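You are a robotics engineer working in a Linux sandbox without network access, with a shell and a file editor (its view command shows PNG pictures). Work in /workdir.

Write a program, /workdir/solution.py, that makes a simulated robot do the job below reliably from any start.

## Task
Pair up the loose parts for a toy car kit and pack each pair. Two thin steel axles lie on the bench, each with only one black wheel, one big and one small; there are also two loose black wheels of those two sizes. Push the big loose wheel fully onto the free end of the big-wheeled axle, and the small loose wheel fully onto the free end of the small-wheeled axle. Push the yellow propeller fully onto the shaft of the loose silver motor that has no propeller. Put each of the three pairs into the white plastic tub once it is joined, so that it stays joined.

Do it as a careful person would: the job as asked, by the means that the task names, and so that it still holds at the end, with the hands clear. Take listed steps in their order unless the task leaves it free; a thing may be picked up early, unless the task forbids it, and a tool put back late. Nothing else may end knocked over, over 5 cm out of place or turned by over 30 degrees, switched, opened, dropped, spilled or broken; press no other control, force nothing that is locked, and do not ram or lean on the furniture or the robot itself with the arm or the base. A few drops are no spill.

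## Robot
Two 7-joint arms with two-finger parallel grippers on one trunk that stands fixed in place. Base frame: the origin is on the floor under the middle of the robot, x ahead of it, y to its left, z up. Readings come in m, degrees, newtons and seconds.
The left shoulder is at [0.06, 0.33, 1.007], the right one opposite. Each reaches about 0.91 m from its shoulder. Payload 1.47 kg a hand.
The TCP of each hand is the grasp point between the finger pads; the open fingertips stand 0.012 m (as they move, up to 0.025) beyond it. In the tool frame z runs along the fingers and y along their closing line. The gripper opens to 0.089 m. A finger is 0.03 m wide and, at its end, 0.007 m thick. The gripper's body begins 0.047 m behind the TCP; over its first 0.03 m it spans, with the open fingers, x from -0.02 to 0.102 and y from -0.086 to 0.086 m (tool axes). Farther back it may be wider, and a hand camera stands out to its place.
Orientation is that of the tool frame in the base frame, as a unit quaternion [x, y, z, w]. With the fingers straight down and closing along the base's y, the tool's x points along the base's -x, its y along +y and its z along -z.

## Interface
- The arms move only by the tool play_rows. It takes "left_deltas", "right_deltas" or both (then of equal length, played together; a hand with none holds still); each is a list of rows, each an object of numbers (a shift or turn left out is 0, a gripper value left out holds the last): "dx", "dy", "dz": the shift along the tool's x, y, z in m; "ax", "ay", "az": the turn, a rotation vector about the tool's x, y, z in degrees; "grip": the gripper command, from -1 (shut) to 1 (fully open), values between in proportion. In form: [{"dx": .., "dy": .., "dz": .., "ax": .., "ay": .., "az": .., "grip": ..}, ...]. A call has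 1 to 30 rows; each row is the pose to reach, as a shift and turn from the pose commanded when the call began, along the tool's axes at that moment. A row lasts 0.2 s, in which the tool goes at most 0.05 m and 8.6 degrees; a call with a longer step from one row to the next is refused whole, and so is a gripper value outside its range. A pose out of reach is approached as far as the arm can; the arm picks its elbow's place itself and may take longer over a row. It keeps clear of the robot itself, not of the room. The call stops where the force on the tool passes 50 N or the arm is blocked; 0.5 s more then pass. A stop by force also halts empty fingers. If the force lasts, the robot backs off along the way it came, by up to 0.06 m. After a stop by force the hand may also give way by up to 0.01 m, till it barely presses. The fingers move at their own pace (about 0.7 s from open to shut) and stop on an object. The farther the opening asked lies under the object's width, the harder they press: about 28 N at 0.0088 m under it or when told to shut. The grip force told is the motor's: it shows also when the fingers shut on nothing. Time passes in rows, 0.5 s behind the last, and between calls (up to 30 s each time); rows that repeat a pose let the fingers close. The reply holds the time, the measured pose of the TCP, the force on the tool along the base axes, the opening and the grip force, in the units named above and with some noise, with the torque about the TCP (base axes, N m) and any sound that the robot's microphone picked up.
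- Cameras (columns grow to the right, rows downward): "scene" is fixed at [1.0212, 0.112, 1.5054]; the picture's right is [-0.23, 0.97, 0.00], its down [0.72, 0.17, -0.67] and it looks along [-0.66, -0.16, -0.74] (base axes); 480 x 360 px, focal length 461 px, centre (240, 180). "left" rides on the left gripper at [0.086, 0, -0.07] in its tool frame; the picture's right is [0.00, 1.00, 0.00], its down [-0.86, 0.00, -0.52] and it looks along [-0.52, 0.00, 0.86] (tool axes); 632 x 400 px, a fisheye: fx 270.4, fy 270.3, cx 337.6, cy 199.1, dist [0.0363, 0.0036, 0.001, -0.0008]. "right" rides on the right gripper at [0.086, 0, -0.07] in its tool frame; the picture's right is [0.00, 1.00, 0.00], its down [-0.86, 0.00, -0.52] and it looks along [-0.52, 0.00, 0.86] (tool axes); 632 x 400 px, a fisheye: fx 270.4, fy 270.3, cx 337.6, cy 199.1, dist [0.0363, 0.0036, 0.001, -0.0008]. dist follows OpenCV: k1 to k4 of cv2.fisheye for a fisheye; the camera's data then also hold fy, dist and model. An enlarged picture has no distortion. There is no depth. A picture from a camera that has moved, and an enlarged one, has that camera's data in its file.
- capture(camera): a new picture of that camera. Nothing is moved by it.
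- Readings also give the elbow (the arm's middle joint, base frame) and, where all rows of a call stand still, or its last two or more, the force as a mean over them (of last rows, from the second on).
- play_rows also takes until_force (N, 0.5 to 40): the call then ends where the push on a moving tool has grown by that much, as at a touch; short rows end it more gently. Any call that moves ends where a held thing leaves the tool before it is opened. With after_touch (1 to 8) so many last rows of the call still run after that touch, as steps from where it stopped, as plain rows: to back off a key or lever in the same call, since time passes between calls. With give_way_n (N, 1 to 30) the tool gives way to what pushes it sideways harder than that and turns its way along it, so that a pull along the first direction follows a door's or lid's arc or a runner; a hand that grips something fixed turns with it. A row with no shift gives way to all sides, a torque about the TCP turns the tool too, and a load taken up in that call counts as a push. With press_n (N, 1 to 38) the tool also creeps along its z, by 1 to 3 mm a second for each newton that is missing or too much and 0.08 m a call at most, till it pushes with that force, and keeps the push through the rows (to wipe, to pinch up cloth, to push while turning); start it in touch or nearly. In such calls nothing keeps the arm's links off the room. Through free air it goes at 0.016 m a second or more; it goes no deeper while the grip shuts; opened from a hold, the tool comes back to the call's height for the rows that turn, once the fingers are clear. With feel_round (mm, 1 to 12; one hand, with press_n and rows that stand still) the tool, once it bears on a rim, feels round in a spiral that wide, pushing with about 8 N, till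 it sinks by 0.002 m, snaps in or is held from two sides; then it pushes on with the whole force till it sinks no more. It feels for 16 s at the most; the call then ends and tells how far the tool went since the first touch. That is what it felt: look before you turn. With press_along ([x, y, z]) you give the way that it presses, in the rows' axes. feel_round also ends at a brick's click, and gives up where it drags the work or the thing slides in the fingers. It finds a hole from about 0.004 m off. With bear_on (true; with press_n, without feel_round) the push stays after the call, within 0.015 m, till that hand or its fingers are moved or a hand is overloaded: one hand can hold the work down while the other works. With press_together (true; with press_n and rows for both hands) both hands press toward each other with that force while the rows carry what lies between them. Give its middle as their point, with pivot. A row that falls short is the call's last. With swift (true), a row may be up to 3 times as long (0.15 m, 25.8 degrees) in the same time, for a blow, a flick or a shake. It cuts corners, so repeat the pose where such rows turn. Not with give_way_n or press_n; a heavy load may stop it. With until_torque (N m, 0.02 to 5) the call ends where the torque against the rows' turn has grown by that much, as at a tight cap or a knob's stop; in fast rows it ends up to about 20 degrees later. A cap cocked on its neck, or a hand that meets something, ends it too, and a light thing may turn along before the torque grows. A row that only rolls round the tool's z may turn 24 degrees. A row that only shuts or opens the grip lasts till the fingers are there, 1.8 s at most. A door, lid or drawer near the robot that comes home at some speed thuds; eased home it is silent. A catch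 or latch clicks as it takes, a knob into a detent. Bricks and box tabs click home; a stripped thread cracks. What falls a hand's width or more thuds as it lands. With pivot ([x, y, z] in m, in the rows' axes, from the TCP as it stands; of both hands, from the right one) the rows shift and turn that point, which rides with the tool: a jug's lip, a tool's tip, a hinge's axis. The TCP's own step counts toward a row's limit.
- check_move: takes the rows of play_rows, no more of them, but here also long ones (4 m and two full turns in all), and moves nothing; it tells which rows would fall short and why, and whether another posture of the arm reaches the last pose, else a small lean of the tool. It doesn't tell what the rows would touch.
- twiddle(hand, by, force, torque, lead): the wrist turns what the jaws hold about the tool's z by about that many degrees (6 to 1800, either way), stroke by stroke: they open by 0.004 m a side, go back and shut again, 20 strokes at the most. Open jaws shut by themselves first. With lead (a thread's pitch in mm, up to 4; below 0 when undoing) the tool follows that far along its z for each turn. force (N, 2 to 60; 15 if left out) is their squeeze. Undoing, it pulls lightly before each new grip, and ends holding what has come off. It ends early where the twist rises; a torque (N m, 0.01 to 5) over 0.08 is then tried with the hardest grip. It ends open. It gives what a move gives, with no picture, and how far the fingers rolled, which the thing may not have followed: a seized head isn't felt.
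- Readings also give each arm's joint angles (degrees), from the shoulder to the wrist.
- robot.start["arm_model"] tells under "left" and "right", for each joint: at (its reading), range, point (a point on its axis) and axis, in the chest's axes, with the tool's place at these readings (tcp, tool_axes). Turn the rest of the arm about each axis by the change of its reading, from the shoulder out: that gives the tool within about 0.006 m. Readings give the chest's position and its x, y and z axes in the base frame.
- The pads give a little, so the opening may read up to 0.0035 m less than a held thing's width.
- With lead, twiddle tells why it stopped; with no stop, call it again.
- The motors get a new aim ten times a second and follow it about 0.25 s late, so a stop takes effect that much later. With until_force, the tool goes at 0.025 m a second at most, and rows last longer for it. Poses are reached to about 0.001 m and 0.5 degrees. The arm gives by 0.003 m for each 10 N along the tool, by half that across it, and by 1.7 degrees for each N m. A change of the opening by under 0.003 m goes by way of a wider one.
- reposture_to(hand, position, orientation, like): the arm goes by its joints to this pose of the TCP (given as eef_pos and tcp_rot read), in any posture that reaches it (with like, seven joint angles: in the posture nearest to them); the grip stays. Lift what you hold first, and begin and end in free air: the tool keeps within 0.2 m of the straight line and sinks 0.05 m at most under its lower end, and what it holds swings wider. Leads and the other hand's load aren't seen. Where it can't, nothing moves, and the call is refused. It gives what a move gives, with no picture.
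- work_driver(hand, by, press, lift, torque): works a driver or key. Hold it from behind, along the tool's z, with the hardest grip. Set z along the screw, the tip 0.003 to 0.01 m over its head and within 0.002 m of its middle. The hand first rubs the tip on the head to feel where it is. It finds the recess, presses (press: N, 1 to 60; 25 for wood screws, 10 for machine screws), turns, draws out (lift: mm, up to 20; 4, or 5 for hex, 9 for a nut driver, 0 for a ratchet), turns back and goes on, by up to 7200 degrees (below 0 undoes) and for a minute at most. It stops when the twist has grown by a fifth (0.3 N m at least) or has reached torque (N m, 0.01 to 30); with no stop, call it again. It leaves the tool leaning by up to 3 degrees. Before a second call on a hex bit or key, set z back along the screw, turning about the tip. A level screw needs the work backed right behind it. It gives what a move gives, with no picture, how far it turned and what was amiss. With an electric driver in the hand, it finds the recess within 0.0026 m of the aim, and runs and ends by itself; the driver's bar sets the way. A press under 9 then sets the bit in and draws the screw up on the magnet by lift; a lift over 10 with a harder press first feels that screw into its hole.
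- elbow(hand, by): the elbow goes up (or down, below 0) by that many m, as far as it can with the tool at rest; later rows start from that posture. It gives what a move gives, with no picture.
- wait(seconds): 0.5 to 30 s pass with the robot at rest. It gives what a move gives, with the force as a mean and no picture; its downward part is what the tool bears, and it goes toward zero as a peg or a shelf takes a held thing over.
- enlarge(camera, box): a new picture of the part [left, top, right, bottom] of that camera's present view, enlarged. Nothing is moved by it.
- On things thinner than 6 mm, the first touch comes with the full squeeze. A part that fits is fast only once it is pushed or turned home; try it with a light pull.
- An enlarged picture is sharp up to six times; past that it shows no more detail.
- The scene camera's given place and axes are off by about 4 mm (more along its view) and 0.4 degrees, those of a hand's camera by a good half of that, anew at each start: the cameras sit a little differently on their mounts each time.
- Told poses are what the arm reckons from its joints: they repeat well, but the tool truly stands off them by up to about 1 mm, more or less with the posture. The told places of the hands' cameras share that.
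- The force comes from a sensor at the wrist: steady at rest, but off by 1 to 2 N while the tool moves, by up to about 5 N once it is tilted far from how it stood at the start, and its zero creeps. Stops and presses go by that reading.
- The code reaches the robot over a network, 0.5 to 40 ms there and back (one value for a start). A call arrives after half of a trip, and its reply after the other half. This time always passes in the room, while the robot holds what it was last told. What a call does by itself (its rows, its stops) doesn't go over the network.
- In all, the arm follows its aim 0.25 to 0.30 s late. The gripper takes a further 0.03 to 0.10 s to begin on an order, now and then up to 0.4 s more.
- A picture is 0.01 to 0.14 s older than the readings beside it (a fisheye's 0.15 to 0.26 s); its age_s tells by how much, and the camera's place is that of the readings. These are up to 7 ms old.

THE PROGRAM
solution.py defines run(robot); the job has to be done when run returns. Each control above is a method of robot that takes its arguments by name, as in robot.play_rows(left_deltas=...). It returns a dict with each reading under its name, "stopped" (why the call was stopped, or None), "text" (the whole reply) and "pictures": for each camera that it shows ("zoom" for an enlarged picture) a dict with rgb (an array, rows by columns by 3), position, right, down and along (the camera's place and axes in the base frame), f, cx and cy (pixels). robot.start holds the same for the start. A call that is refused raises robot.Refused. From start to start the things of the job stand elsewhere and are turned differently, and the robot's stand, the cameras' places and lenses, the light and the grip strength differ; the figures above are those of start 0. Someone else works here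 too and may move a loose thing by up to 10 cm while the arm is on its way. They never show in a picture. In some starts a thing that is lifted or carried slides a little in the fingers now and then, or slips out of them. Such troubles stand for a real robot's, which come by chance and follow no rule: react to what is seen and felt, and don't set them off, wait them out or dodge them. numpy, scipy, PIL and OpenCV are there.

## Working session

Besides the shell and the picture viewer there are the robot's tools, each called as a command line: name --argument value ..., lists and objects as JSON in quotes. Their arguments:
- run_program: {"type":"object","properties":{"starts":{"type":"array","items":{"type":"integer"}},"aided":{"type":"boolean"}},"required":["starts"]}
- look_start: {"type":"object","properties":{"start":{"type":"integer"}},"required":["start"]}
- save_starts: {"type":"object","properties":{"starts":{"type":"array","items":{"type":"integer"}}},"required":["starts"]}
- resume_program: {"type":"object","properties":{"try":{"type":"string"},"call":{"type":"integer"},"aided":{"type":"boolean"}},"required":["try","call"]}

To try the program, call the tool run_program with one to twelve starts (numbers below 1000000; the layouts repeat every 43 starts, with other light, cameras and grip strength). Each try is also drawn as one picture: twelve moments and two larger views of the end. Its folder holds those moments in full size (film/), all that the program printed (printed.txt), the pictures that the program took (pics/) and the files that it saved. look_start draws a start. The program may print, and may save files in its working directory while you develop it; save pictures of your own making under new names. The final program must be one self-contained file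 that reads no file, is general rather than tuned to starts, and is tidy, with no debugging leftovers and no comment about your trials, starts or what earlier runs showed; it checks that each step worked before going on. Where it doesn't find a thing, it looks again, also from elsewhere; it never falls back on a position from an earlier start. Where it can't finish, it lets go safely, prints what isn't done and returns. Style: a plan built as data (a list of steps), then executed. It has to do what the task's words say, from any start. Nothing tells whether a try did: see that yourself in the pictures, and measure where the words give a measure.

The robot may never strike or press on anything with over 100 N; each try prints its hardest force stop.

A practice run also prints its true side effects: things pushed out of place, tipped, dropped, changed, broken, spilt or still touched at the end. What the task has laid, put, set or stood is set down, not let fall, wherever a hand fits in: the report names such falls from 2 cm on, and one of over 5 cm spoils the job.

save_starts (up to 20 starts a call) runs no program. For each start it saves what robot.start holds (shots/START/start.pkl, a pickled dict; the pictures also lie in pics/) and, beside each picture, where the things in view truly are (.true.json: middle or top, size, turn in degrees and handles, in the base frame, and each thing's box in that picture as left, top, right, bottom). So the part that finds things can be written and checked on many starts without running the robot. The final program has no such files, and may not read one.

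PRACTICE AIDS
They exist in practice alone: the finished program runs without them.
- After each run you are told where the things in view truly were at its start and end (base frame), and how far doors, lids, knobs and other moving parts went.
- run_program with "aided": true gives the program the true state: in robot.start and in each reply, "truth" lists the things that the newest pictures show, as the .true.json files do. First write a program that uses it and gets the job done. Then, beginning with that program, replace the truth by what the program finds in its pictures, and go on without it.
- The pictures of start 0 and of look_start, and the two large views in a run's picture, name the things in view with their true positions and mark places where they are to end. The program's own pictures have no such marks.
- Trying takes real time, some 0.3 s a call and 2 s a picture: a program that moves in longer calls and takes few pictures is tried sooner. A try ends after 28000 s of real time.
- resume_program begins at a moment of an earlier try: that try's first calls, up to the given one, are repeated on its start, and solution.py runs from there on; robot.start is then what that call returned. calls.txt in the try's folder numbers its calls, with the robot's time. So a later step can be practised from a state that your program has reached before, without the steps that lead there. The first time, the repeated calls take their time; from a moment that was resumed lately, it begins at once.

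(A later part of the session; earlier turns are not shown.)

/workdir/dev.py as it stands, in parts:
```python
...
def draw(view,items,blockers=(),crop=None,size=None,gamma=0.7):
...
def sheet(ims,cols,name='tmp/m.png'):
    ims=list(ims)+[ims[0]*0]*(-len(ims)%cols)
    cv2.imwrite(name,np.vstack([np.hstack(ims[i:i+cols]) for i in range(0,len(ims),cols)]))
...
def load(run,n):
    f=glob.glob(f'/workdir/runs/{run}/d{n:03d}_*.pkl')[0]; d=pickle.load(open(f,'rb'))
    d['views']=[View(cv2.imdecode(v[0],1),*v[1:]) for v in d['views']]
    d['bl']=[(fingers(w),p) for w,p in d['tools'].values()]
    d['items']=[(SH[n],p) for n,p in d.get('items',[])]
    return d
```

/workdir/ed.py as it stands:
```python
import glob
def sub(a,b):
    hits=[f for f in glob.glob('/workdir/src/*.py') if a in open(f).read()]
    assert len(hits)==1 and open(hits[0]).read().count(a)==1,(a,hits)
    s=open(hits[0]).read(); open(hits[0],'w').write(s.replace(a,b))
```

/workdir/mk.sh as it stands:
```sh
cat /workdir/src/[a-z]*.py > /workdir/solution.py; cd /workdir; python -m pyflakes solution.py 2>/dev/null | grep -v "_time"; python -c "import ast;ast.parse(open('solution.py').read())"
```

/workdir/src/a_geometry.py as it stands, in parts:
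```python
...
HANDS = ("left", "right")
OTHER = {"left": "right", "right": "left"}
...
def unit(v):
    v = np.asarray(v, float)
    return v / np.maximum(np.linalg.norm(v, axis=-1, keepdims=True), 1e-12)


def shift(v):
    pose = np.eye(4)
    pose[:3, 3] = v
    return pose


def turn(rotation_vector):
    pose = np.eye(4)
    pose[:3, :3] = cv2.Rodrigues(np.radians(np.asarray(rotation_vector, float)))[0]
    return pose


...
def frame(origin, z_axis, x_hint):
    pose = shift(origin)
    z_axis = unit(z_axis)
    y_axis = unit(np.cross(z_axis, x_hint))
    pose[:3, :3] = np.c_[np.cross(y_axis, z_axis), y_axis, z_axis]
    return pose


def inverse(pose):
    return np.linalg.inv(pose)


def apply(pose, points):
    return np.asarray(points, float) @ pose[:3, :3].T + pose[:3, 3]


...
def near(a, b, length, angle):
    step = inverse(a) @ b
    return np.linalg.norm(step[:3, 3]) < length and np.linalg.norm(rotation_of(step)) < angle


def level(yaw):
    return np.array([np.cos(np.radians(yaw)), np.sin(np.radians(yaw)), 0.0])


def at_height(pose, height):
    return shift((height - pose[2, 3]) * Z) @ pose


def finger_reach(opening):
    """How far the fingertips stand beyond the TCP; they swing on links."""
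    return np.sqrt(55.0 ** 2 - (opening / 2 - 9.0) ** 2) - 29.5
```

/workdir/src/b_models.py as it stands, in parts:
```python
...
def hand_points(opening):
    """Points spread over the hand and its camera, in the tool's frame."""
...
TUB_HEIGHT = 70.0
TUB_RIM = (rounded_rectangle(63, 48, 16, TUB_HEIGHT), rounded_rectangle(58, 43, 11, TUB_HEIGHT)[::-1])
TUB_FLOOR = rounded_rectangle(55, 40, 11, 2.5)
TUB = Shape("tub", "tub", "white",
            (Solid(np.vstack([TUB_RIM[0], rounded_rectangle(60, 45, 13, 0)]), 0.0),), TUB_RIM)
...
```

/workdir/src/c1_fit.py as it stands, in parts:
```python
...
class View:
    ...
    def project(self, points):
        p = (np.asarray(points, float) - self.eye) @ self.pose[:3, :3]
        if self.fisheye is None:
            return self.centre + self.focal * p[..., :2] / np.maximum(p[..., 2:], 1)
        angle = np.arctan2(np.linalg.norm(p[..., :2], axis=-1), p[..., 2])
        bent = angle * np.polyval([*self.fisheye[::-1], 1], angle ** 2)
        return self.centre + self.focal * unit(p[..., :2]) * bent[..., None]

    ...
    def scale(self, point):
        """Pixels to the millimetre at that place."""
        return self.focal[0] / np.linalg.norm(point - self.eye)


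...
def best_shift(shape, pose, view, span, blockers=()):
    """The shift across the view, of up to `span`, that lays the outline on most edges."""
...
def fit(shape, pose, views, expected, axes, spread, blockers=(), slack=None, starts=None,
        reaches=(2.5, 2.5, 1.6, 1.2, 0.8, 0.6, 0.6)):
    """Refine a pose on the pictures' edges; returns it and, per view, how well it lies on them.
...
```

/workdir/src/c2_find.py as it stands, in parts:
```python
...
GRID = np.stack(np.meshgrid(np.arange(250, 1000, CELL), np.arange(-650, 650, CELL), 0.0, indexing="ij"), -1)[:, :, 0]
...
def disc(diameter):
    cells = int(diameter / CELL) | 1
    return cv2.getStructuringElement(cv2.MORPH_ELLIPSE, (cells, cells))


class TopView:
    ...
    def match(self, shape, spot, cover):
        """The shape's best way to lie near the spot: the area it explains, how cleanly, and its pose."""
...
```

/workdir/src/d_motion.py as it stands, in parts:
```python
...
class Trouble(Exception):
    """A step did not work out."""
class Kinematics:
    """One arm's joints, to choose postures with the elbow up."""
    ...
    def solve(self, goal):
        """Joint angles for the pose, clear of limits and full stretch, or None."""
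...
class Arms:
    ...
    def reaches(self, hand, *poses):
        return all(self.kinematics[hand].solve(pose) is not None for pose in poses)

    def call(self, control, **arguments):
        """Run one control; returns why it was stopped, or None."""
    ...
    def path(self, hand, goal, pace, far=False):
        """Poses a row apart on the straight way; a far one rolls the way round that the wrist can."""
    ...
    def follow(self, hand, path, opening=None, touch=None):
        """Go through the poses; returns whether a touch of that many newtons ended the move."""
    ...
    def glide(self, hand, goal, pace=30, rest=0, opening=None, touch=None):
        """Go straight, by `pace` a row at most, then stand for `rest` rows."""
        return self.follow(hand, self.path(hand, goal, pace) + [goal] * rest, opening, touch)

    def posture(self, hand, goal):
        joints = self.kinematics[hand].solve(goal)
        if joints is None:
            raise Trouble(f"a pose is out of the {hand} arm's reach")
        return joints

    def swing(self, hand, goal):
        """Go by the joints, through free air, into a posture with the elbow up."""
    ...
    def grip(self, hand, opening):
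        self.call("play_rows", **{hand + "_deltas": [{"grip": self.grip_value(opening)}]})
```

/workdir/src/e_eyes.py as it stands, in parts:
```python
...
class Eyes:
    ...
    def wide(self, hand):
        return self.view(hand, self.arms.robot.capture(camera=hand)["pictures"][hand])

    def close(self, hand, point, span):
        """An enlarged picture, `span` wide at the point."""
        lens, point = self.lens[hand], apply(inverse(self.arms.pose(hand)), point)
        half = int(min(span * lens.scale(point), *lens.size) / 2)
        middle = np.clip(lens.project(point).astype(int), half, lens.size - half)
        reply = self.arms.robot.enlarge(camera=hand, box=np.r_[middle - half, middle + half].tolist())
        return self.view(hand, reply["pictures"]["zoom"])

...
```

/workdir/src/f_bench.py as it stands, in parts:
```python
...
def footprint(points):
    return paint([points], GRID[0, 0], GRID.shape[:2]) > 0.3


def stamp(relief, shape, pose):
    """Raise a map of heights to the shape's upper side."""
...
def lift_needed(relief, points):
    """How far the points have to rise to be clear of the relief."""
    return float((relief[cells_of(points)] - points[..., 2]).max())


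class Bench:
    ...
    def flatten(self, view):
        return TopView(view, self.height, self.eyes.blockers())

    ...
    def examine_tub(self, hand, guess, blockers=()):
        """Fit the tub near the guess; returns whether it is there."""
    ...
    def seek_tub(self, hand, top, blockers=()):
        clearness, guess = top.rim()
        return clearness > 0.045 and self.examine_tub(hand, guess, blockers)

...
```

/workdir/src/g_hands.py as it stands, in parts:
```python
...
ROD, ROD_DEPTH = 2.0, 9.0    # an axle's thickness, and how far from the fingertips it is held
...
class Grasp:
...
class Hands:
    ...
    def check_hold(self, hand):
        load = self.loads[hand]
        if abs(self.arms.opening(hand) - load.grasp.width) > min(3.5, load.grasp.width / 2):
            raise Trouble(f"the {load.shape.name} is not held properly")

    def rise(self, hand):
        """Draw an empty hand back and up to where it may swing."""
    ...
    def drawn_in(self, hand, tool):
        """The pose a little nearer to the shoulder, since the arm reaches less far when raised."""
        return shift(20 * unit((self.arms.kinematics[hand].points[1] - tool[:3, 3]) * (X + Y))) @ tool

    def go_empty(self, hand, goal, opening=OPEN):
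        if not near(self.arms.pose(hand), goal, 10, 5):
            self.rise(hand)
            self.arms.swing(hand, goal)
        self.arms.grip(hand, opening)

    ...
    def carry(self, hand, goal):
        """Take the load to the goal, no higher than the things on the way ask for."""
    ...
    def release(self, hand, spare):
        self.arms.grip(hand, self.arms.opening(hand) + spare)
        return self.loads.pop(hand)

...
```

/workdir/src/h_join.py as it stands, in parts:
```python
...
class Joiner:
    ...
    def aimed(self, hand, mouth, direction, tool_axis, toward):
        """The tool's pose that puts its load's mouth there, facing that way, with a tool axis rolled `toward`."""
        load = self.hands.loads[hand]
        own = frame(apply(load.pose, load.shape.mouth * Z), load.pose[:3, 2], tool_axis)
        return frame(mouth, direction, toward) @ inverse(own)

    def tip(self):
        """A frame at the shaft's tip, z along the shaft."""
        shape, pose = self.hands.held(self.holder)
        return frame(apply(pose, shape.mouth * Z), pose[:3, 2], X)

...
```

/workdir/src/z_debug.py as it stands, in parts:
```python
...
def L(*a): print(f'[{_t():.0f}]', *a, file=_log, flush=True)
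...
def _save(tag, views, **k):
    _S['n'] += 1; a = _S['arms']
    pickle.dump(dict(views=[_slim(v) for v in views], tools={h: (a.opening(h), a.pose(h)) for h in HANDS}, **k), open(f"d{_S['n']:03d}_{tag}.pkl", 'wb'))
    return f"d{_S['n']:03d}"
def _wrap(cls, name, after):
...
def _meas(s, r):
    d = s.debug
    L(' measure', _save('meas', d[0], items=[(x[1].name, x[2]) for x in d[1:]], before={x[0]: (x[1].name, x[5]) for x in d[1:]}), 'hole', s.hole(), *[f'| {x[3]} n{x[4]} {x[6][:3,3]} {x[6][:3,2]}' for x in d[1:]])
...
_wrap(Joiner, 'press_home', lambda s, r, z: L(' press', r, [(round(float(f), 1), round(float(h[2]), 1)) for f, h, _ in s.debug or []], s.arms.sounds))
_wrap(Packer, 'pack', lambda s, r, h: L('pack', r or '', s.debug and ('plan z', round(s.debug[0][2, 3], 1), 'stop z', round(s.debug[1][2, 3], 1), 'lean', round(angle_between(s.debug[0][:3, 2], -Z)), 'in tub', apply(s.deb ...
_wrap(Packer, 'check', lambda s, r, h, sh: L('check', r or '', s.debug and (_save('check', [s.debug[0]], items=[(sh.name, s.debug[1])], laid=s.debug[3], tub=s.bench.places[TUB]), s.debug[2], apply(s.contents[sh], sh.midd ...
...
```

```bash
cd /workdir && cat runs/015_start2/log.txt | cut -c1-260; ls runs/015_start2 | head -80
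```

```text
[5] cal left [ 1.72  0.42 -1.85] [0.74]
[7]  see d001 [541.  30.] [('big loose wheel', array([540.6,  30.9, 789.3]), array([-0.06,  0.08, -1.  ]))] [0.89] [('big loose', 677, 0.99), ('big-wheel', 628, 0.91)]
[7]  see d002 [542. 250.] [('small loose wheel', array([539.7, 248. , 791.7]), array([-0.02, -0.02, -1.  ]))] [0.94] [('small loo', 418, 0.98), ('small-whe', 376, 0.88)]
[7]  see d003 [576. 150.] [('big-wheeled axle', array([568.2, 149.8, 803.1]), array([1.  , 0.  , 0.02]))] [0.71] [('big-wheel', 430, 0.95), ('big loose', 386, 0.95)]
[7]  see d004 [626. -56.] [('small-wheeled axle', array([617.4, -47.9, 800.7]), array([ 1.  , -0.  ,  0.01]))] [0.68] [('small-whe', 408, 0.97), ('small loo', 374, 0.97)]
[7]  see d005 [652. 275.] [('motor', array([641.4, 269.4, 797.5]), array([-1., -0.,  0.]))] [0.73] [('motor', 535, 0.79), ('motor wit', 271, 0.56)]
[7]  see d006 [681.  48.] [('propeller', array([679.1,  50.9, 790.2]), array([ 0.,  0., -1.]))] [0.8] [('propeller', 1121, 0.98)]
[7]  see d007 [800. 134.] [] [0.18] [('small-whe', 257, 0.73), ('small loo', 256, 0.77)]
[18] cal right [-0.8   1.4  -1.25] [0.76]
[19]  tub d008 True [ 605.14 -210.61  784.39] 156.4 [0.81]
[29]  see d009 [541.  31.] [('big loose wheel', array([542.6,  28.7, 787. ]), array([ 0.09,  0.04, -0.99]))] [0.81] [('big loose', 660, 0.98), ('big-wheel', 593, 0.88)]
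[41] take left big loose wheel  ('d010', array([542.67,  28.76, 786.96]), array([0.93])) w 36.0 bench 780.9 (0, array([1., 0.]), array([-0.5 ,  0.  , 17.32]))
[50]  see d011 [568. 150.] [('big-wheeled axle', array([568. , 150.9, 798.1]), array([1.  , 0.  , 0.01]))] [0.87] [('big-wheel', 570, 0.97), ('big loose', 519, 0.97)]
[60] take right big-wheeled axle  ('d012', array([568.02, 150.84, 798.23]), array([0.9])) w 35.6 bench 780.9 (0, array([-1., -0.]), array([-0.3 ,  0.  , 12.65]))
[73] meet  [605.72  74.92 868.02]
[75]  measure d013 hole [-5.43 -0.09 23.34] | [0.76 0.82] n1 [-5.12  1.49 21.63] [-0.08  0.    1.  ] | [0.88 0.89] n1 [ 1.04  0.66 10.87] [-1.   -0.01  0.  ]
[77]  measure d014 hole [-0.07 -0.76 26.9 ] | [0.77 0.83] n1 [-5.12  1.42 21.66] [-0.04  0.    1.  ] | [0.87 0.91] n1 [ 1.19  0.52 11.07] [-1.   -0.01  0.  ]
[79]  measure d015 hole [ 0.2  -0.03 25.62] | [0.81 0.84] n1 [-4.98  1.45 22.03] [-0.04  0.01  1.  ] | [0.89 0.91] n1 [ 1.17  0.62 10.92] [-1.   -0.01  0.  ]
[85]  probe [0. 0.] False (True, array([ 0.7 , -0.42, -2.11]), [])
[90]  probe [0.8 0. ] False (True, array([ 0.57,  0.33, -2.3 ]), [])
[94]  probe [0.4  0.69] False (True, array([-0.26,  0.66, -2.38]), [])
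[99]  probe [-0.4   0.69] False (True, array([-0.18,  0.63, -2.33]), [])
[105]    call play_rows stopped in row 15 (left hand): the force on the tool changed by as much as was asked; the commanded pose now lies on the row's line, as far along as the tool got snap
[105]  probe [-0.8  0. ] True (True, array([-0.62, -0.1 , -7.37]), ['snap'])
[111]  press True [(-0.3, -7.3), (2.2, -7.2), (3.1, -7.4)] ['snap']
[128]  tub d016 True [ 605.46 -211.61  780.77] 156.3 [0.89]
[145] pack  ('plan z', np.float64(817.4), 'stop z', np.float64(819.5), 'lean', 0, 'in tub', array([-0.51,  5.86, 22.81]))
[148] check  ('d017', array([0.82]), array([ 0.37,  7.04, 22.18]))
[156]  see d018 [540. 248.] [('small loose wheel', array([542.8, 249.2, 786. ]), array([-0.01, -0.02, -1.  ]))] [0.87] [('small loo', 442, 0.99), ('big wheel', 399, 0.28)]
[168] take left small loose wheel  ('d019', array([543.32, 248.69, 786.9 ]), array([0.91])) w 28.8 bench 781.0 (0, array([1., 0.]), array([-0.28,  0.  , 18.62]))
[175]  see d020 [617. -48.] [('small-wheeled axle', array([617.9, -49.2, 795.5]), array([ 1.  ,  0.01, -0.01]))] [0.78] [('small-whe', 407, 0.98), ('small loo', 372, 0.97)]
[185] take right small-wheeled axle  ('d021', array([617.55, -49.07, 795.89]), array([0.87])) w 28.8 bench 781.0 (0, array([-1.  , -0.01]), array([-0.42,  0.  , 14.7 ]))
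[198] meet  [605.63  75.15 857.66]
[200]  measure d022 hole [-3.88  2.28 24.48] | [0.77 0.82] n1 [-5.44  1.17 20.96] [-0.1   0.01  0.99] | [0.86 0.86] n1 [-0.05  0.5  12.96] [-1. -0.  0.]
[202]  measure d023 hole [ 0.45 -0.29 25.96] | [0.76 0.81] n1 [-4.51  1.33 21.44] [-0.03  0.01  1.  ] | [0.83 0.87] n1 [ 0.47  0.33 12.81] [-1. -0.  0.]
[204]  measure d024 hole [-1.14  0.42 25.34] | [0.84 0.82] n1 [-5.47  1.41 21.72] [-0.09  0.    1.  ] | [0.86 0.9 ] n1 [ 0.08  0.47 12.46] [-1. -0.  0.]
[205]  measure d025 hole [ 1.5  -0.11 27.89] | [0.69 0.81] n1 [-4.8   1.4  22.02] [-0.03  0.01  1.  ] | [0.86 0.87] n1 [ 1.5   0.27 12.76] [-1.  0.  0.]
[207]  measure d026 hole [-0.58 -0.11 25.77] | [0.84 0.83] n1 [-5.25  1.45 21.81] [-0.11  0.    0.99] | [0.86 0.88] n1 [ 1.03  0.35 12.57] [-1.  0.  0.]
[213]  probe [0. 0.] False (True, array([ 0.29,  0.23, -1.59]), [])
[218]  probe [0.8 0. ] False (True, array([ 1.15,  0.08, -1.77]), [])
[223]  probe [0.4  0.69] False (True, array([-0.31,  1.46, -1.76]), [])
[227]  probe [-0.4   0.69] False (True, array([ 0.25,  0.3 , -1.13]), [])
[233]  probe [-0.8  0. ] True (True, array([-0.66, -0.1 , -6.58]), [])
[237]  press False [(-1.3, -7.0), (0.4, -1.8)] []
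[243]  probe [-0.4  -0.69] True (True, array([-0.3 ,  0.06, -5.24]), [])
[247]  press False [(-1.5, -6.9), (0.0, -1.7)] []
[252]  probe [ 0.4  -0.69] False (True, array([ 1.1 , -0.36, -1.67]), [])
[254]  measure d027 hole [ 0.41 -0.14 25.15] | [0.71 0.79] n1 [-4.63  1.68 21.89] [-0.04  0.01  1.  ] | [0.88 0.87] n1 [ 0.5   0.44 12.67] [-1.  0. -0.]
[256]  measure d028 hole [-1.08 -0.05 26.86] | [0.86 0.8 ] n1 [-5.18  1.19 21.64] [-0.12  0.01  0.99] | [0.88 0.89] n1 [ 0.46  0.38 12.69] [-1.  0. -0.]
[257]  measure d029 hole [ 0.46  0.16 25.24] | [0.73 0.81] n1 [-4.73  1.44 21.88] [-0.04  0.01  1.  ] | [0.88 0.87] n1 [ 0.45  0.26 12.71] [-1.  0. -0.]
[259]  measure d030 hole [-0.85 -0.14 26.85] | [0.85 0.81] n1 [-5.43  1.44 21.33] [-0.1   0.01  0.99] | [0.87 0.87] n1 [ 0.2   0.35 12.7 ] [-1.  0. -0.]
[261]  measure d031 hole [ 1.29  0.43 25.54] | [0.74 0.81] n1 [-4.4   1.76 21.31] [-0.03  0.01  1.  ] | [0.87 0.86] n1 [ 0.51  0.37 12.58] [-1.  0. -0.]
[267]    call play_rows stopped in row 14 (left hand): the force on the tool changed by as much as was asked; the commanded pose now lies on the row's line, as far along as the tool got snap
[267]  probe [0. 0.] True (True, array([ 0.39, -0.38, -5.97]), ['snap'])
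[274]  press True [(-0.8, -6.1), (2.5, -6.0), (4.0, -6.1)] ['snap']
[291]  tub d032 True [ 604.99 -211.64  780.66] 156.3 [0.93]
[309] pack  ('plan z', np.float64(822.5), 'stop z', np.float64(816.4), 'lean', 12, 'in tub', array([ 11.68, -22.67,  20.17]))
[314] check  ('d033', array([0.75]), array([ 14.55, -21.07,  19.49]))
[322]  see d034 [641. 269.] [('motor', array([642.6, 269.2, 792.8]), array([-1.  , -0.01, -0.  ]))] [0.66] [('motor', 650, 0.91), ('motor wit', 397, 0.64)]
[331] take left motor  ('d035', array([642.98, 268.83, 794.41]), array([0.81])) w 27.2 bench 781.0 (0, array([1.  , 0.01]), array([-0.44,  0.  , 13.67]))
[339] set down left  [580.1  -1.6 808.4]
[351]  see d036 [679.  51.] [('propeller', array([683. ,  50.2, 787.6]), array([-0.02, -0.  , -1.  ]))] [0.82] [('propeller', 1169, 0.99)]
[362] take left propeller  ('d037', array([682.5 ,  49.22, 786.75]), array([0.83])) w 61.2 bench 781.2 (0, array([0.69, 0.72]), array([-10.23,  -1.26,  13.94]))
[371]  see d038 [580.  -2.] [('motor', array([578.1,  -1.8, 794.9]), array([-1.  , -0.  , -0.04]))] [0.73] [('motor', 633, 0.89), ('motor wit', 340, 0.61)]
[380] take right motor  ('d039', array([577.69,  -1.51, 795.19]), array([0.84])) w 27.2 bench 781.2 (0, array([1., 0.]), array([-0.05,  0.  , 13.83]))
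[389] meet  [605.46  49.86 844.37]
[391]  measure d040 hole [-3.53  0.35 25.8 ] | [0.65 0.78] n5 [-13.36  -0.71  15.38] [0. 0. 1.] | [0.93 0.86] n1 [ 0.86  0.46 12.42] [-1.   -0.    0.03]
[393]  measure d041 hole [-0.44 -0.15 25.83] | [0.66 0.78] n1 [-13.61  -0.42  14.82] [0. 0. 1.] | [0.93 0.86] n1 [ 0.67  0.45 12.27] [-1.   -0.    0.03]
[400]    call play_rows stopped in row 16 (left hand): the force on the tool changed by as much as was asked; the commanded pose now lies on the row's line, as far along as the tool got snap
[400]  probe [0. 0.] True (True, array([-0.25, -0.39, -6.79]), ['snap'])
[406]  press True [(-0.6, -6.5), (4.1, -6.6)] ['snap']
[422]  tub d042 True [ 603.81 -214.1   781.04] 156.1 [0.86]
[437] pack  ('plan z', np.float64(840.3), 'stop z', np.float64(834.5), 'lean', 0, 'in tub', array([-0.35,  3.7 , 40.94]))
[440] check  ('d043', array([0.35]), array([-0.35,  3.7 , 40.94]))
calls.txt
d001_see.pkl
d002_see.pkl
d003_see.pkl
d004_see.pkl
d005_see.pkl
d006_see.pkl
d007_see.pkl
d008_tub.pkl
d009_see.pkl
d010_take.pkl
d011_see.pkl
d012_take.pkl
d013_meas.pkl
d014_meas.pkl
d015_meas.pkl
d016_tub.pkl
d017_check.pkl
d018_see.pkl
d019_take.pkl
d020_see.pkl
d021_take.pkl
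d022_meas.pkl
d023_meas.pkl
d024_meas.pkl
d025_meas.pkl
d026_meas.pkl
d027_meas.pkl
d028_meas.pkl
d029_meas.pkl
d030_meas.pkl
d031_meas.pkl
d032_tub.pkl
d033_check.pkl
d034_see.pkl
d035_take.pkl
d036_see.pkl
d037_take.pkl
d038_see.pkl
d039_take.pkl
d040_meas.pkl
d041_meas.pkl
d042_tub.pkl
d043_check.pkl
film
film.png
log.txt
pics
printed.txt
solution.py
```

```bash
cd /workdir && python - <<'E'
from dev import *
ims=[]
for n in (25,14):
    d=load('015_start2',n)
    for v in d['views']:
        print(v.rgb.shape, v.focal, v.scale(d['items'][0][1][:3,3]))
        ims.append(draw(v,[],size=700,gamma=.55))
sheet(ims,2)
E
```

```text
(632, 632, 3) [944. 944.] 4.726874569978955
(632, 632, 3) [1015.7 1015.7] 7.666973892315334
(632, 632, 3) [944. 944.] 4.76947081062865
(632, 632, 3) [1018.6 1018.6] 7.70213838867585
```

View /workdir/tmp/m.png

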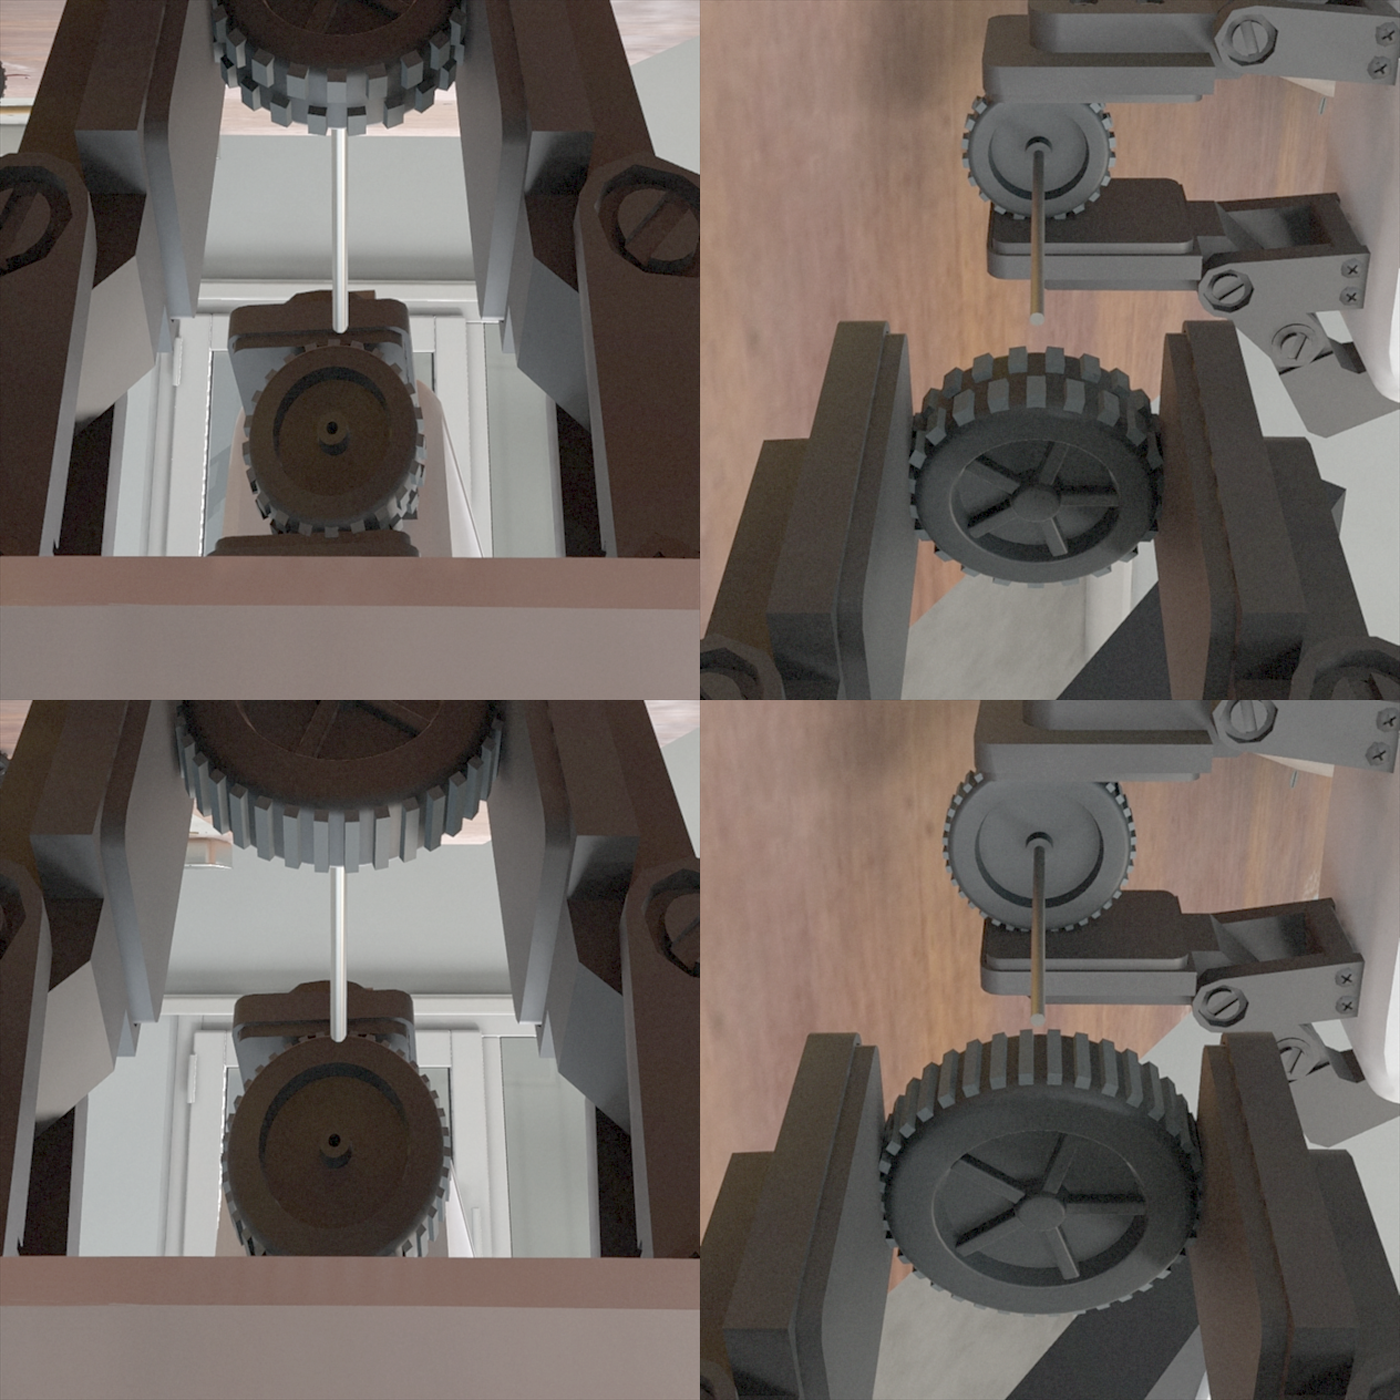

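```bash
cd /workdir && nproc && python - <<'E'
from dev import *
import dataclasses
# inner circle geometry: fit with creases of different (r, z), pusher's view only, depth fixed by the outline
data={'small':[], 'big':[]}
for f in sorted(glob.glob('runs/01[45]_*/d*_meas.pkl')):
    run,n=f.split('/')[1],int(f.split('/')[2][1:4])
    d=load(run,n)
    if d['items'] and d['items'][0][0].kind=='wheel' and len(d['items'])==2: data[d['items'][0][0].name.split()[0]].append((run,n,d))
print({k:len(v) for k,v in data.items()})
ims=[]
for size in data:
    seen=set()
    for run,n,d in data[size]:
        if run in seen: continue
        seen.add(run)
        sh,pose=d['items'][0]
        for v in d['views']:
            c=v.project(pose[:3,3]); h=v.scale(pose[:3,3])*sh.radius*1.25; s=330/(2*h); lo=c-h
            im=((v.rgb[...,::-1]/255.)**.5*255).astype('u1')
            ims.append(cv2.warpAffine(im,np.array([[s,0,-lo[0]*s],[0,s,-lo[1]*s]]),(330,330),flags=cv2.INTER_CUBIC))
sheet(ims[:16],4)
s=pickle.load(open('shots/0/start.pkl','rb')); print(s['arm_model']['right']['range'],s['arm_model']['left']['range'])
E
grep -h -o "gripper_force[^,]*" runs/015_start2/calls.txt | head -3; head -c 600 runs/015_start2/calls.txt
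```

```text
2
{'small': 17, 'big': 11}
[[-175.0, 175.0], [-116.0, 118.0], [-175.0, 175.0], [-3.0, 181.0], [-175.0, 175.0], [-95.0, 178.0], [-175.0, 175.0]] [[-175.0, 175.0], [-116.0, 118.0], [-175.0, 175.0], [-3.0, 181.0], [-175.0, 175.0], [-95.0, 178.0], [-175.0, 175.0]]
1 0.0 s capture
2 0.1 s capture
3 0.1 s capture
4 0.1 s capture
5 4.1 s reposture_to
6 5.3 s play_rows
7 5.3 s enlarge
8 6.6 s play_rows
9 6.6 s capture
10 7.4 s enlarge
11 7.9 s enlarge
12 8.5 s enlarge
13 9.0 s enlarge
14 9.7 s enlarge
15 10.1 s enlarge
16 10.4 s enlarge
17 12.9 s reposture_to
18 13.7 s play_rows
19 15.7 s reposture_to
20 17.6 s play_rows
21 17.6 s enlarge
22 19.1 s play_rows
23 19.1 s capture
24 20.1 s enlarge
25 22.7 s reposture_to
26 24.2 s play_rows
27 27.9 s reposture_to
28 28.6 s play_rows
29 28.6 s enlarge
30 30.4 s play_rows
31 32.1 s play_rows
32 32.1 s enlarge
33 3
```

View /workdir/tmp/m.png

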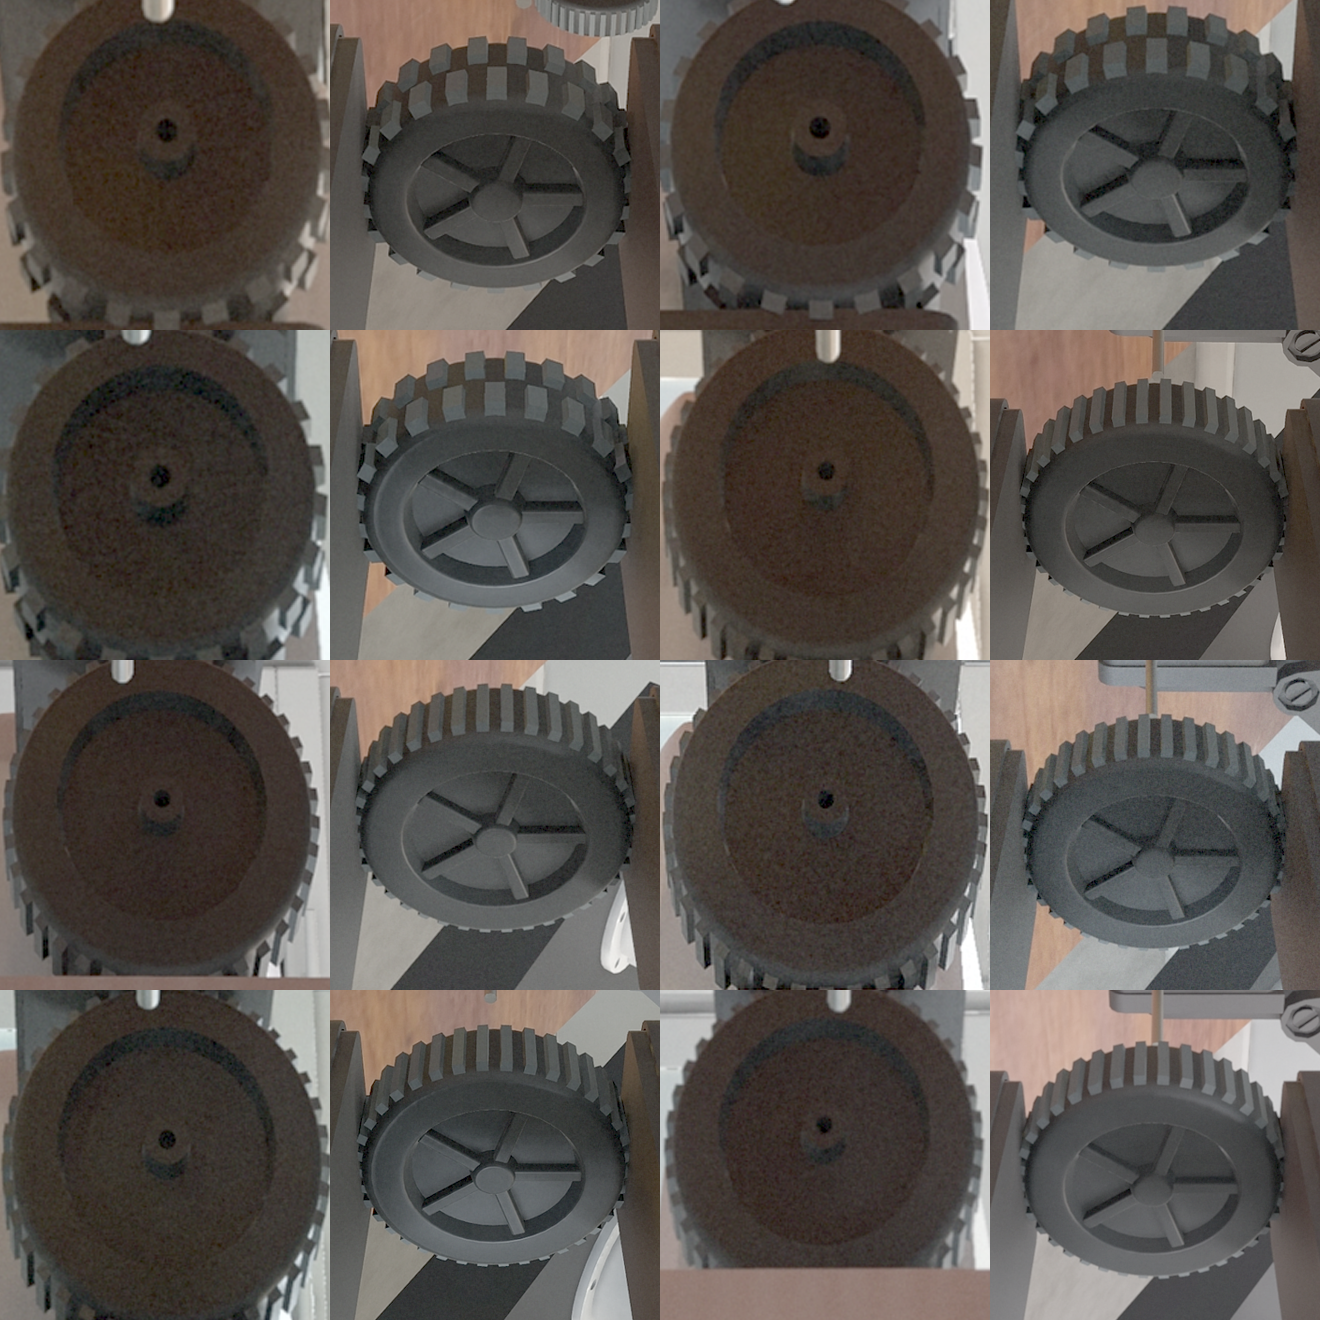

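```bash
cd /workdir && cp -r src tmp/src_015 && python - <<'E'
from ed import sub
# --- face grasp
sub('''ROD, ROD_DEPTH = 2.0, 9.0    # an axle's thickness, and how far from the fingertips it is held
''','')
sub('''    elif shape.kind == "wheels":
        width, depth = ROD, ROD_DEPTH
        holds = [(apply(pose, shape.middle), sense * pose[:3, 2]) for sense in (1, -1)]
''','''    elif by_faces:
        width, depth, down = TYRE_WIDTH, -3.0, pose[2, 2] * pose[:3, 2] - Z
        wheels = [np.zeros(3)] + [2 * shape.middle] * (shape.kind == "wheels")
        holds = [(apply(pose, centre), np.cross(pose[:3, 2], Z)) for centre in wheels]
''')
sub('''    flat = abs(pose[2, 2]) > 0.8
    width, depth = 2 * shape.radius, 5.0 if flat else 11.0
''','''    flat = abs(pose[2, 2]) > 0.8
    by_faces = shape.kind in ("axle", "wheels") and not flat
    width, depth, down = 2 * shape.radius, 5.0 if flat else 11.0, -Z
''')
sub('''frame(point, -Z, sense * ahead) @ turn(pitch * Y)''','''frame(point, down, sense * ahead) @ turn(pitch * Y)''')
sub('''        yield Grasp(shift(rise * Z) @ tool, width, opening, flat, abs(pitch), sense > 0 and abs(pitch) <= 12)''',
'''        for_joining = by_faces or sense > 0 and abs(pitch) <= 12
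        yield Grasp(shift(rise * Z) @ tool, width, opening, flat, abs(pitch), for_joining)''')
sub('''HOLE_DEPTH = 5.5
''','''HOLE_DEPTH = 5.5
TYRE_WIDTH = 10.0
''')
# --- joiner
sub('''        tip = self.tip()
        return self.aimed(self.pusher, apply(tip, offset), -tip[:3, 2], X, X)
''','''        tip = self.tip()
        return self.aimed(self.pusher, apply(tip, offset), -tip[:3, 2], X, self.camera_side)
''')
sub('''        tools = {self.holder: self.aimed(self.holder, np.zeros(3), axis, Z, -Z),
                 self.pusher: self.aimed(self.pusher, np.zeros(3), -axis, X, X)}
''','''        tools = {self.holder: self.aimed(self.holder, np.zeros(3), axis, Z, -Z)}
        across = unit(np.cross(apply(tools[self.holder], self.eyes.lens[self.holder].eye), axis))
        self.camera_side = np.sign(across[0]) * across + 0.5 * X
        tools[self.pusher] = self.aimed(self.pusher, np.zeros(3), -axis, X, self.camera_side)
''')
sub('''        self.pair, self.holder, self.pusher = pair, holder, OTHER[holder]
''','''        self.pair, self.holder, self.pusher = pair, holder, OTHER[holder]
        self.camera_side = X   # where the pusher's camera stands from the shaft
''')
sub('''        """Leave the pair to the holder. It moves on to an axle's middle, to be slim enough for the tub."""''','''        """Leave the pair to the holder."""''')
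sub('''        if whole.kind == "wheels":
            self.arms.grip(hand, grasp.width + 12)
            tool[:3, 3] = apply(pose, whole.middle) + (ROD_DEPTH - finger_reach(ROD)) * tool[:3, 2]
            self.arms.glide(hand, tool, pace=8)
            self.arms.grip(hand, 0)
            grasp.width = ROD
''','')
sub('''        _, clean, guess, shape = max(matches, key=lambda match: match[0], default=(0, 0, None, None))
        self.debug = matches, share, None
        if clean < 0.7:
            return {}
''','''        self.debug = matches, share, None
        matches = [match for match in matches if match[1] > 0.7]
        if not matches:
            return {}
        _, _, guess, shape = max(matches, key=lambda match: match[0])
''')
E
python - <<'E'
from dev import *
s=pickle.load(open('shots/0/start.pkl','rb'))
chest=shift(1000*np.array(s['chest position']))
K={h:Kinematics(s['arm_model'][h],chest) for h in HANDS}
for h,p in (('right',(570,100)),('right',(620,-100)),('right',(600,-250)),('left',(540,-20)),('left',(540,200))):
    out=[]
    for yaw in range(0,360,30):
        j=K[h].solve(frame((*p,820),-Z,level(yaw))); out.append((yaw,None if j is None else int(j[6])))
    print(h,p,out)
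E
```

```text
right (570, 100) [(0, 40), (30, 10), (60, -19), (90, -49), (120, -79), (150, -109), (180, -139), (210, -159), (240, 160), (270, 130), (300, 100), (330, 70)]
right (620, -100) [(0, 22), (30, -7), (60, -37), (90, -67), (120, -97), (150, -127), (180, -157), (210, 160), (240, 142), (270, 112), (300, 82), (330, 52)]
right (600, -250) [(0, 8), (30, -21), (60, -51), (90, -81), (120, -111), (150, -141), (180, -161), (210, 158), (240, 128), (270, 98), (300, 68), (330, 38)]
left (540, -20) [(0, 36), (30, 66), (60, 96), (90, 126), (120, 156), (150, -162), (180, -143), (210, -113), (240, -83), (270, -53), (300, -23), (330, 6)]
left (540, 200) [(0, 15), (30, 45), (60, 75), (90, 105), (120, 135), (150, 165), (180, -164), (210, -134), (240, -104), (270, -74), (300, -44), (330, -14)]
```

```bash
cd /workdir && python - <<'E'
from ed import sub
sub('''def grasps(shape, pose, floor):
    """All ways to take a part that lies so. For joining, a shaft has to point away from the camera."""''',
'''def grasps(hand, shape, pose, floor):
    """All ways to take a part that lies so.

    An axle is taken by the faces of its wheel, which keeps the hand slim enough for the tub.
    """''')
sub('''np.cross(pose[:3, 2], Z)) for centre in wheels]''','''SIDE[hand] * np.cross(Z, pose[:3, 2])) for centre in wheels]''')
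sub('''        for_joining = by_faces or sense > 0 and abs(pitch) <= 12
''','''        for_joining = sense > 0 and (by_faces or abs(pitch) <= 12)
''')
sub('''grasps(shape, pose, self.bench.height)''','''grasps(hand, shape, pose, self.bench.height)''')
sub('''            self.rise(hand)
            self.arms.swing(hand, goal)
''','''            self.rise(hand)
            self.arms.swing(hand, goal)
''')
sub('''        stopped = self.call(
            "reposture_to", hand=hand, position=(goal[:3, 3] / 1000).tolist(),
            orientation=Rotation.from_matrix(goal[:3, :3]).as_quat().tolist(),
            like=self.posture(hand, goal).tolist())
        if stopped:
''','''        like = self.posture(hand, goal).tolist()
        try:
            stopped = self.call("reposture_to", hand=hand, position=(goal[:3, 3] / 1000).tolist(), like=like,
                                orientation=Rotation.from_matrix(goal[:3, :3]).as_quat().tolist())
        except Trouble:
            stopped = self.follow(hand, self.path(hand, goal, 30, far=True))
        if stopped:
''')
sub('''        """Go by the joints, through free air, into a posture with the elbow up."""''','''        """Go through free air into a posture with the elbow up: by the joints, or else straight."""''')
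sub('''(660, 60, 195)''','''(620, 100, 195)''')
E
cat > src/h2_pack.py <<'E'
# ------------------------------------------------------------------- packing

BERTHS = (16, -20, 0)   # wished-for places across the tub; the motor lies over the two axles
LET_GO = 7.0            # how far the fingers open in the tub


class Packer:
    """Lays the joined pairs into the tub."""

    def __init__(self, hands):
        self.hands, self.arms, self.eyes, self.bench = hands, hands.arms, hands.eyes, hands.bench
        self.contents = {}   # poses in the tub's frame

    def relief(self, margin, contents=()):
        tub = self.bench.places[TUB]
        relief = np.full(GRID.shape[:2], self.bench.height + TUB_HEIGHT, np.float32)
        relief[footprint(apply(tub, TUB_RIM[1]))] = self.bench.height + TUB_HEIGHT / 2
        relief[footprint(apply(tub, TUB_FLOOR))] = self.bench.height + TUB_FLOOR[0, 2]
        relief = cv2.dilate(relief, disc(2 * margin))
        for shape in contents:
            stamp(relief, shape, tub @ self.contents[shape])
        return relief

    def berth(self, hand):
        """The tool's pose that brings the load deepest into the tub, and how much deeper the hand could go."""
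        load, walls, filled = self.hands.loads[hand], self.relief(6), self.relief(3, self.contents)
        middle, bulk = apply(load.pose, load.shape.middle), self.hands.bulk(hand)
        open_hand = hand_points(round(load.grasp.width + LET_GO))
        along = [apply(pose, shape.middle)[0] for shape, pose in self.contents.items()]
        wish = np.array([np.mean(along or 0), BERTHS[len(along)]])
        options = []
        for sense, lean in itertools.product((1, -1), (0, 5, -5, 10, -10)):
            centred = frame(np.zeros(3), -Z, sense * Y) @ turn(lean * X) @ shift(-middle)
            for spot in itertools.product(range(-16, 17, 2), range(-22, 23, 2)):
                tool = self.bench.places[TUB] @ shift((*spot, 0)) @ centred
                lowest = lift_needed(walls, apply(tool, open_hand))
                lift = max(lowest, lift_needed(filled, apply(tool, bulk)))
                cost = lift + 0.2 * np.abs(spot - wish).sum() + 0.2 * abs(lean) - tool[0, 0]
                options.append((cost, shift(lift * Z) @ tool, lift - lowest))
        barred = []
        for _, tool, spare in sorted(options, key=lambda option: option[0]):
            if not any(near(tool, other, 25, 3) for other in barred):
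                if self.arms.reaches(hand, tool, self.above(tool)):
                    return tool, spare
                barred.append(tool)
        raise Trouble("the tub is out of reach")

    def above(self, tool):
        return at_height(tool, self.bench.height + TUB_HEIGHT + 68)

    def survey(self, hand):
        """Look into the tub; returns the pairs that show there in one piece."""
        bench, found = self.bench, []
        held = [self.hands.held(hand)] if hand in self.hands.loads else []
        if not (bench.examine_tub(hand, bench.places.pop(TUB), held)
                or bench.seek_tub(hand, bench.flatten(self.eyes.wide(hand)), held)):
            raise Trouble("the tub is no longer where it was")
        tub, blockers = bench.places[TUB], self.eyes.blockers() + held
        view = self.eyes.close(hand, apply(tub, 20 * Z), 140) if self.contents else None
        self.debug = [view]
        for shape, laid in self.contents.items():
            guesses = [tub @ turn(yaw * Z) @ laid for yaw in (0, 180)]
            guesses = [shift(best_shift(shape, guess, view, 25, blockers)) @ guess for guess in guesses]
            pose, support = max((fit(shape, guess, [view], guess, np.eye(4), (5, 5, 4, 10, 10, 10), blockers)
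                                 for guess in guesses), key=lambda result: result[1][0])
            self.debug.append((shape, pose, support, tub @ laid))
            if support[0] > 0.5:
                self.contents[shape] = inverse(tub) @ pose
                found.append(shape)
        return found

    def pack(self, hand):
        self.hands.carry(hand, self.above(self.berth(hand)[0]))
        self.survey(hand)
        tool, spare = self.berth(hand)
        self.hands.carry(hand, self.above(tool))
        if self.arms.glide(hand, shift(14 * Z) @ tool, pace=4, touch=3):
            raise Trouble("the hand met something on the way into the tub")
        self.hands.check_hold(hand)
        self.arms.glide(hand, shift(-min(spare, 8) * Z) @ tool, pace=1.2, touch=2.5)
        load = self.hands.release(hand, LET_GO)
        self.contents[load.shape] = inverse(self.bench.places[TUB]) @ self.arms.pose(hand) @ load.pose
        self.debug = tool, self.arms.pose(hand), self.contents[load.shape], spare
        self.arms.glide(hand, self.above(tool), pace=8)

    def check(self, hand, shape):
        over = frame(apply(self.bench.places[TUB], 165 * Z) - 60 * X, -Z, X)
        self.hands.go_empty(hand, self.hands.drawn_in(hand, over))
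        return shape in self.survey(hand)


E
python - <<'E'
import re
s=open('/workdir/src/z_debug.py').read()
s=s.replace("'lean', round(","'spare', round(s.debug[3], 1), 'lean', round(").replace("L('pack', r or '', s.debug and (","L('pack', r or '', isinstance(s.debug, tuple) and (")
s=re.sub(r"_wrap\(Packer, 'check'.*\n","""def _survey(s, r, h):
    d = s.debug
    if d and d[0]: L(' survey', _save('survey', [d[0]], items=[(x[0].name, x[1]) for x in d[1:]], laid=[x[3] for x in d[1:]], tub=s.bench.places[TUB], held=[(s.hands.held(h)[0].name, s.hands.held(h)[1])] if h in s.hands.loads else []), *[f'| {x[2]} {apply(inverse(s.bench.places[TUB]) @ x[1], x[0].middle)}' for x in d[1:]])
_wrap(Packer, 'survey', _survey)
""",s)
open('/workdir/src/z_debug.py','w').write(s)
E
sh mk.sh
```

```text
(no output)
```

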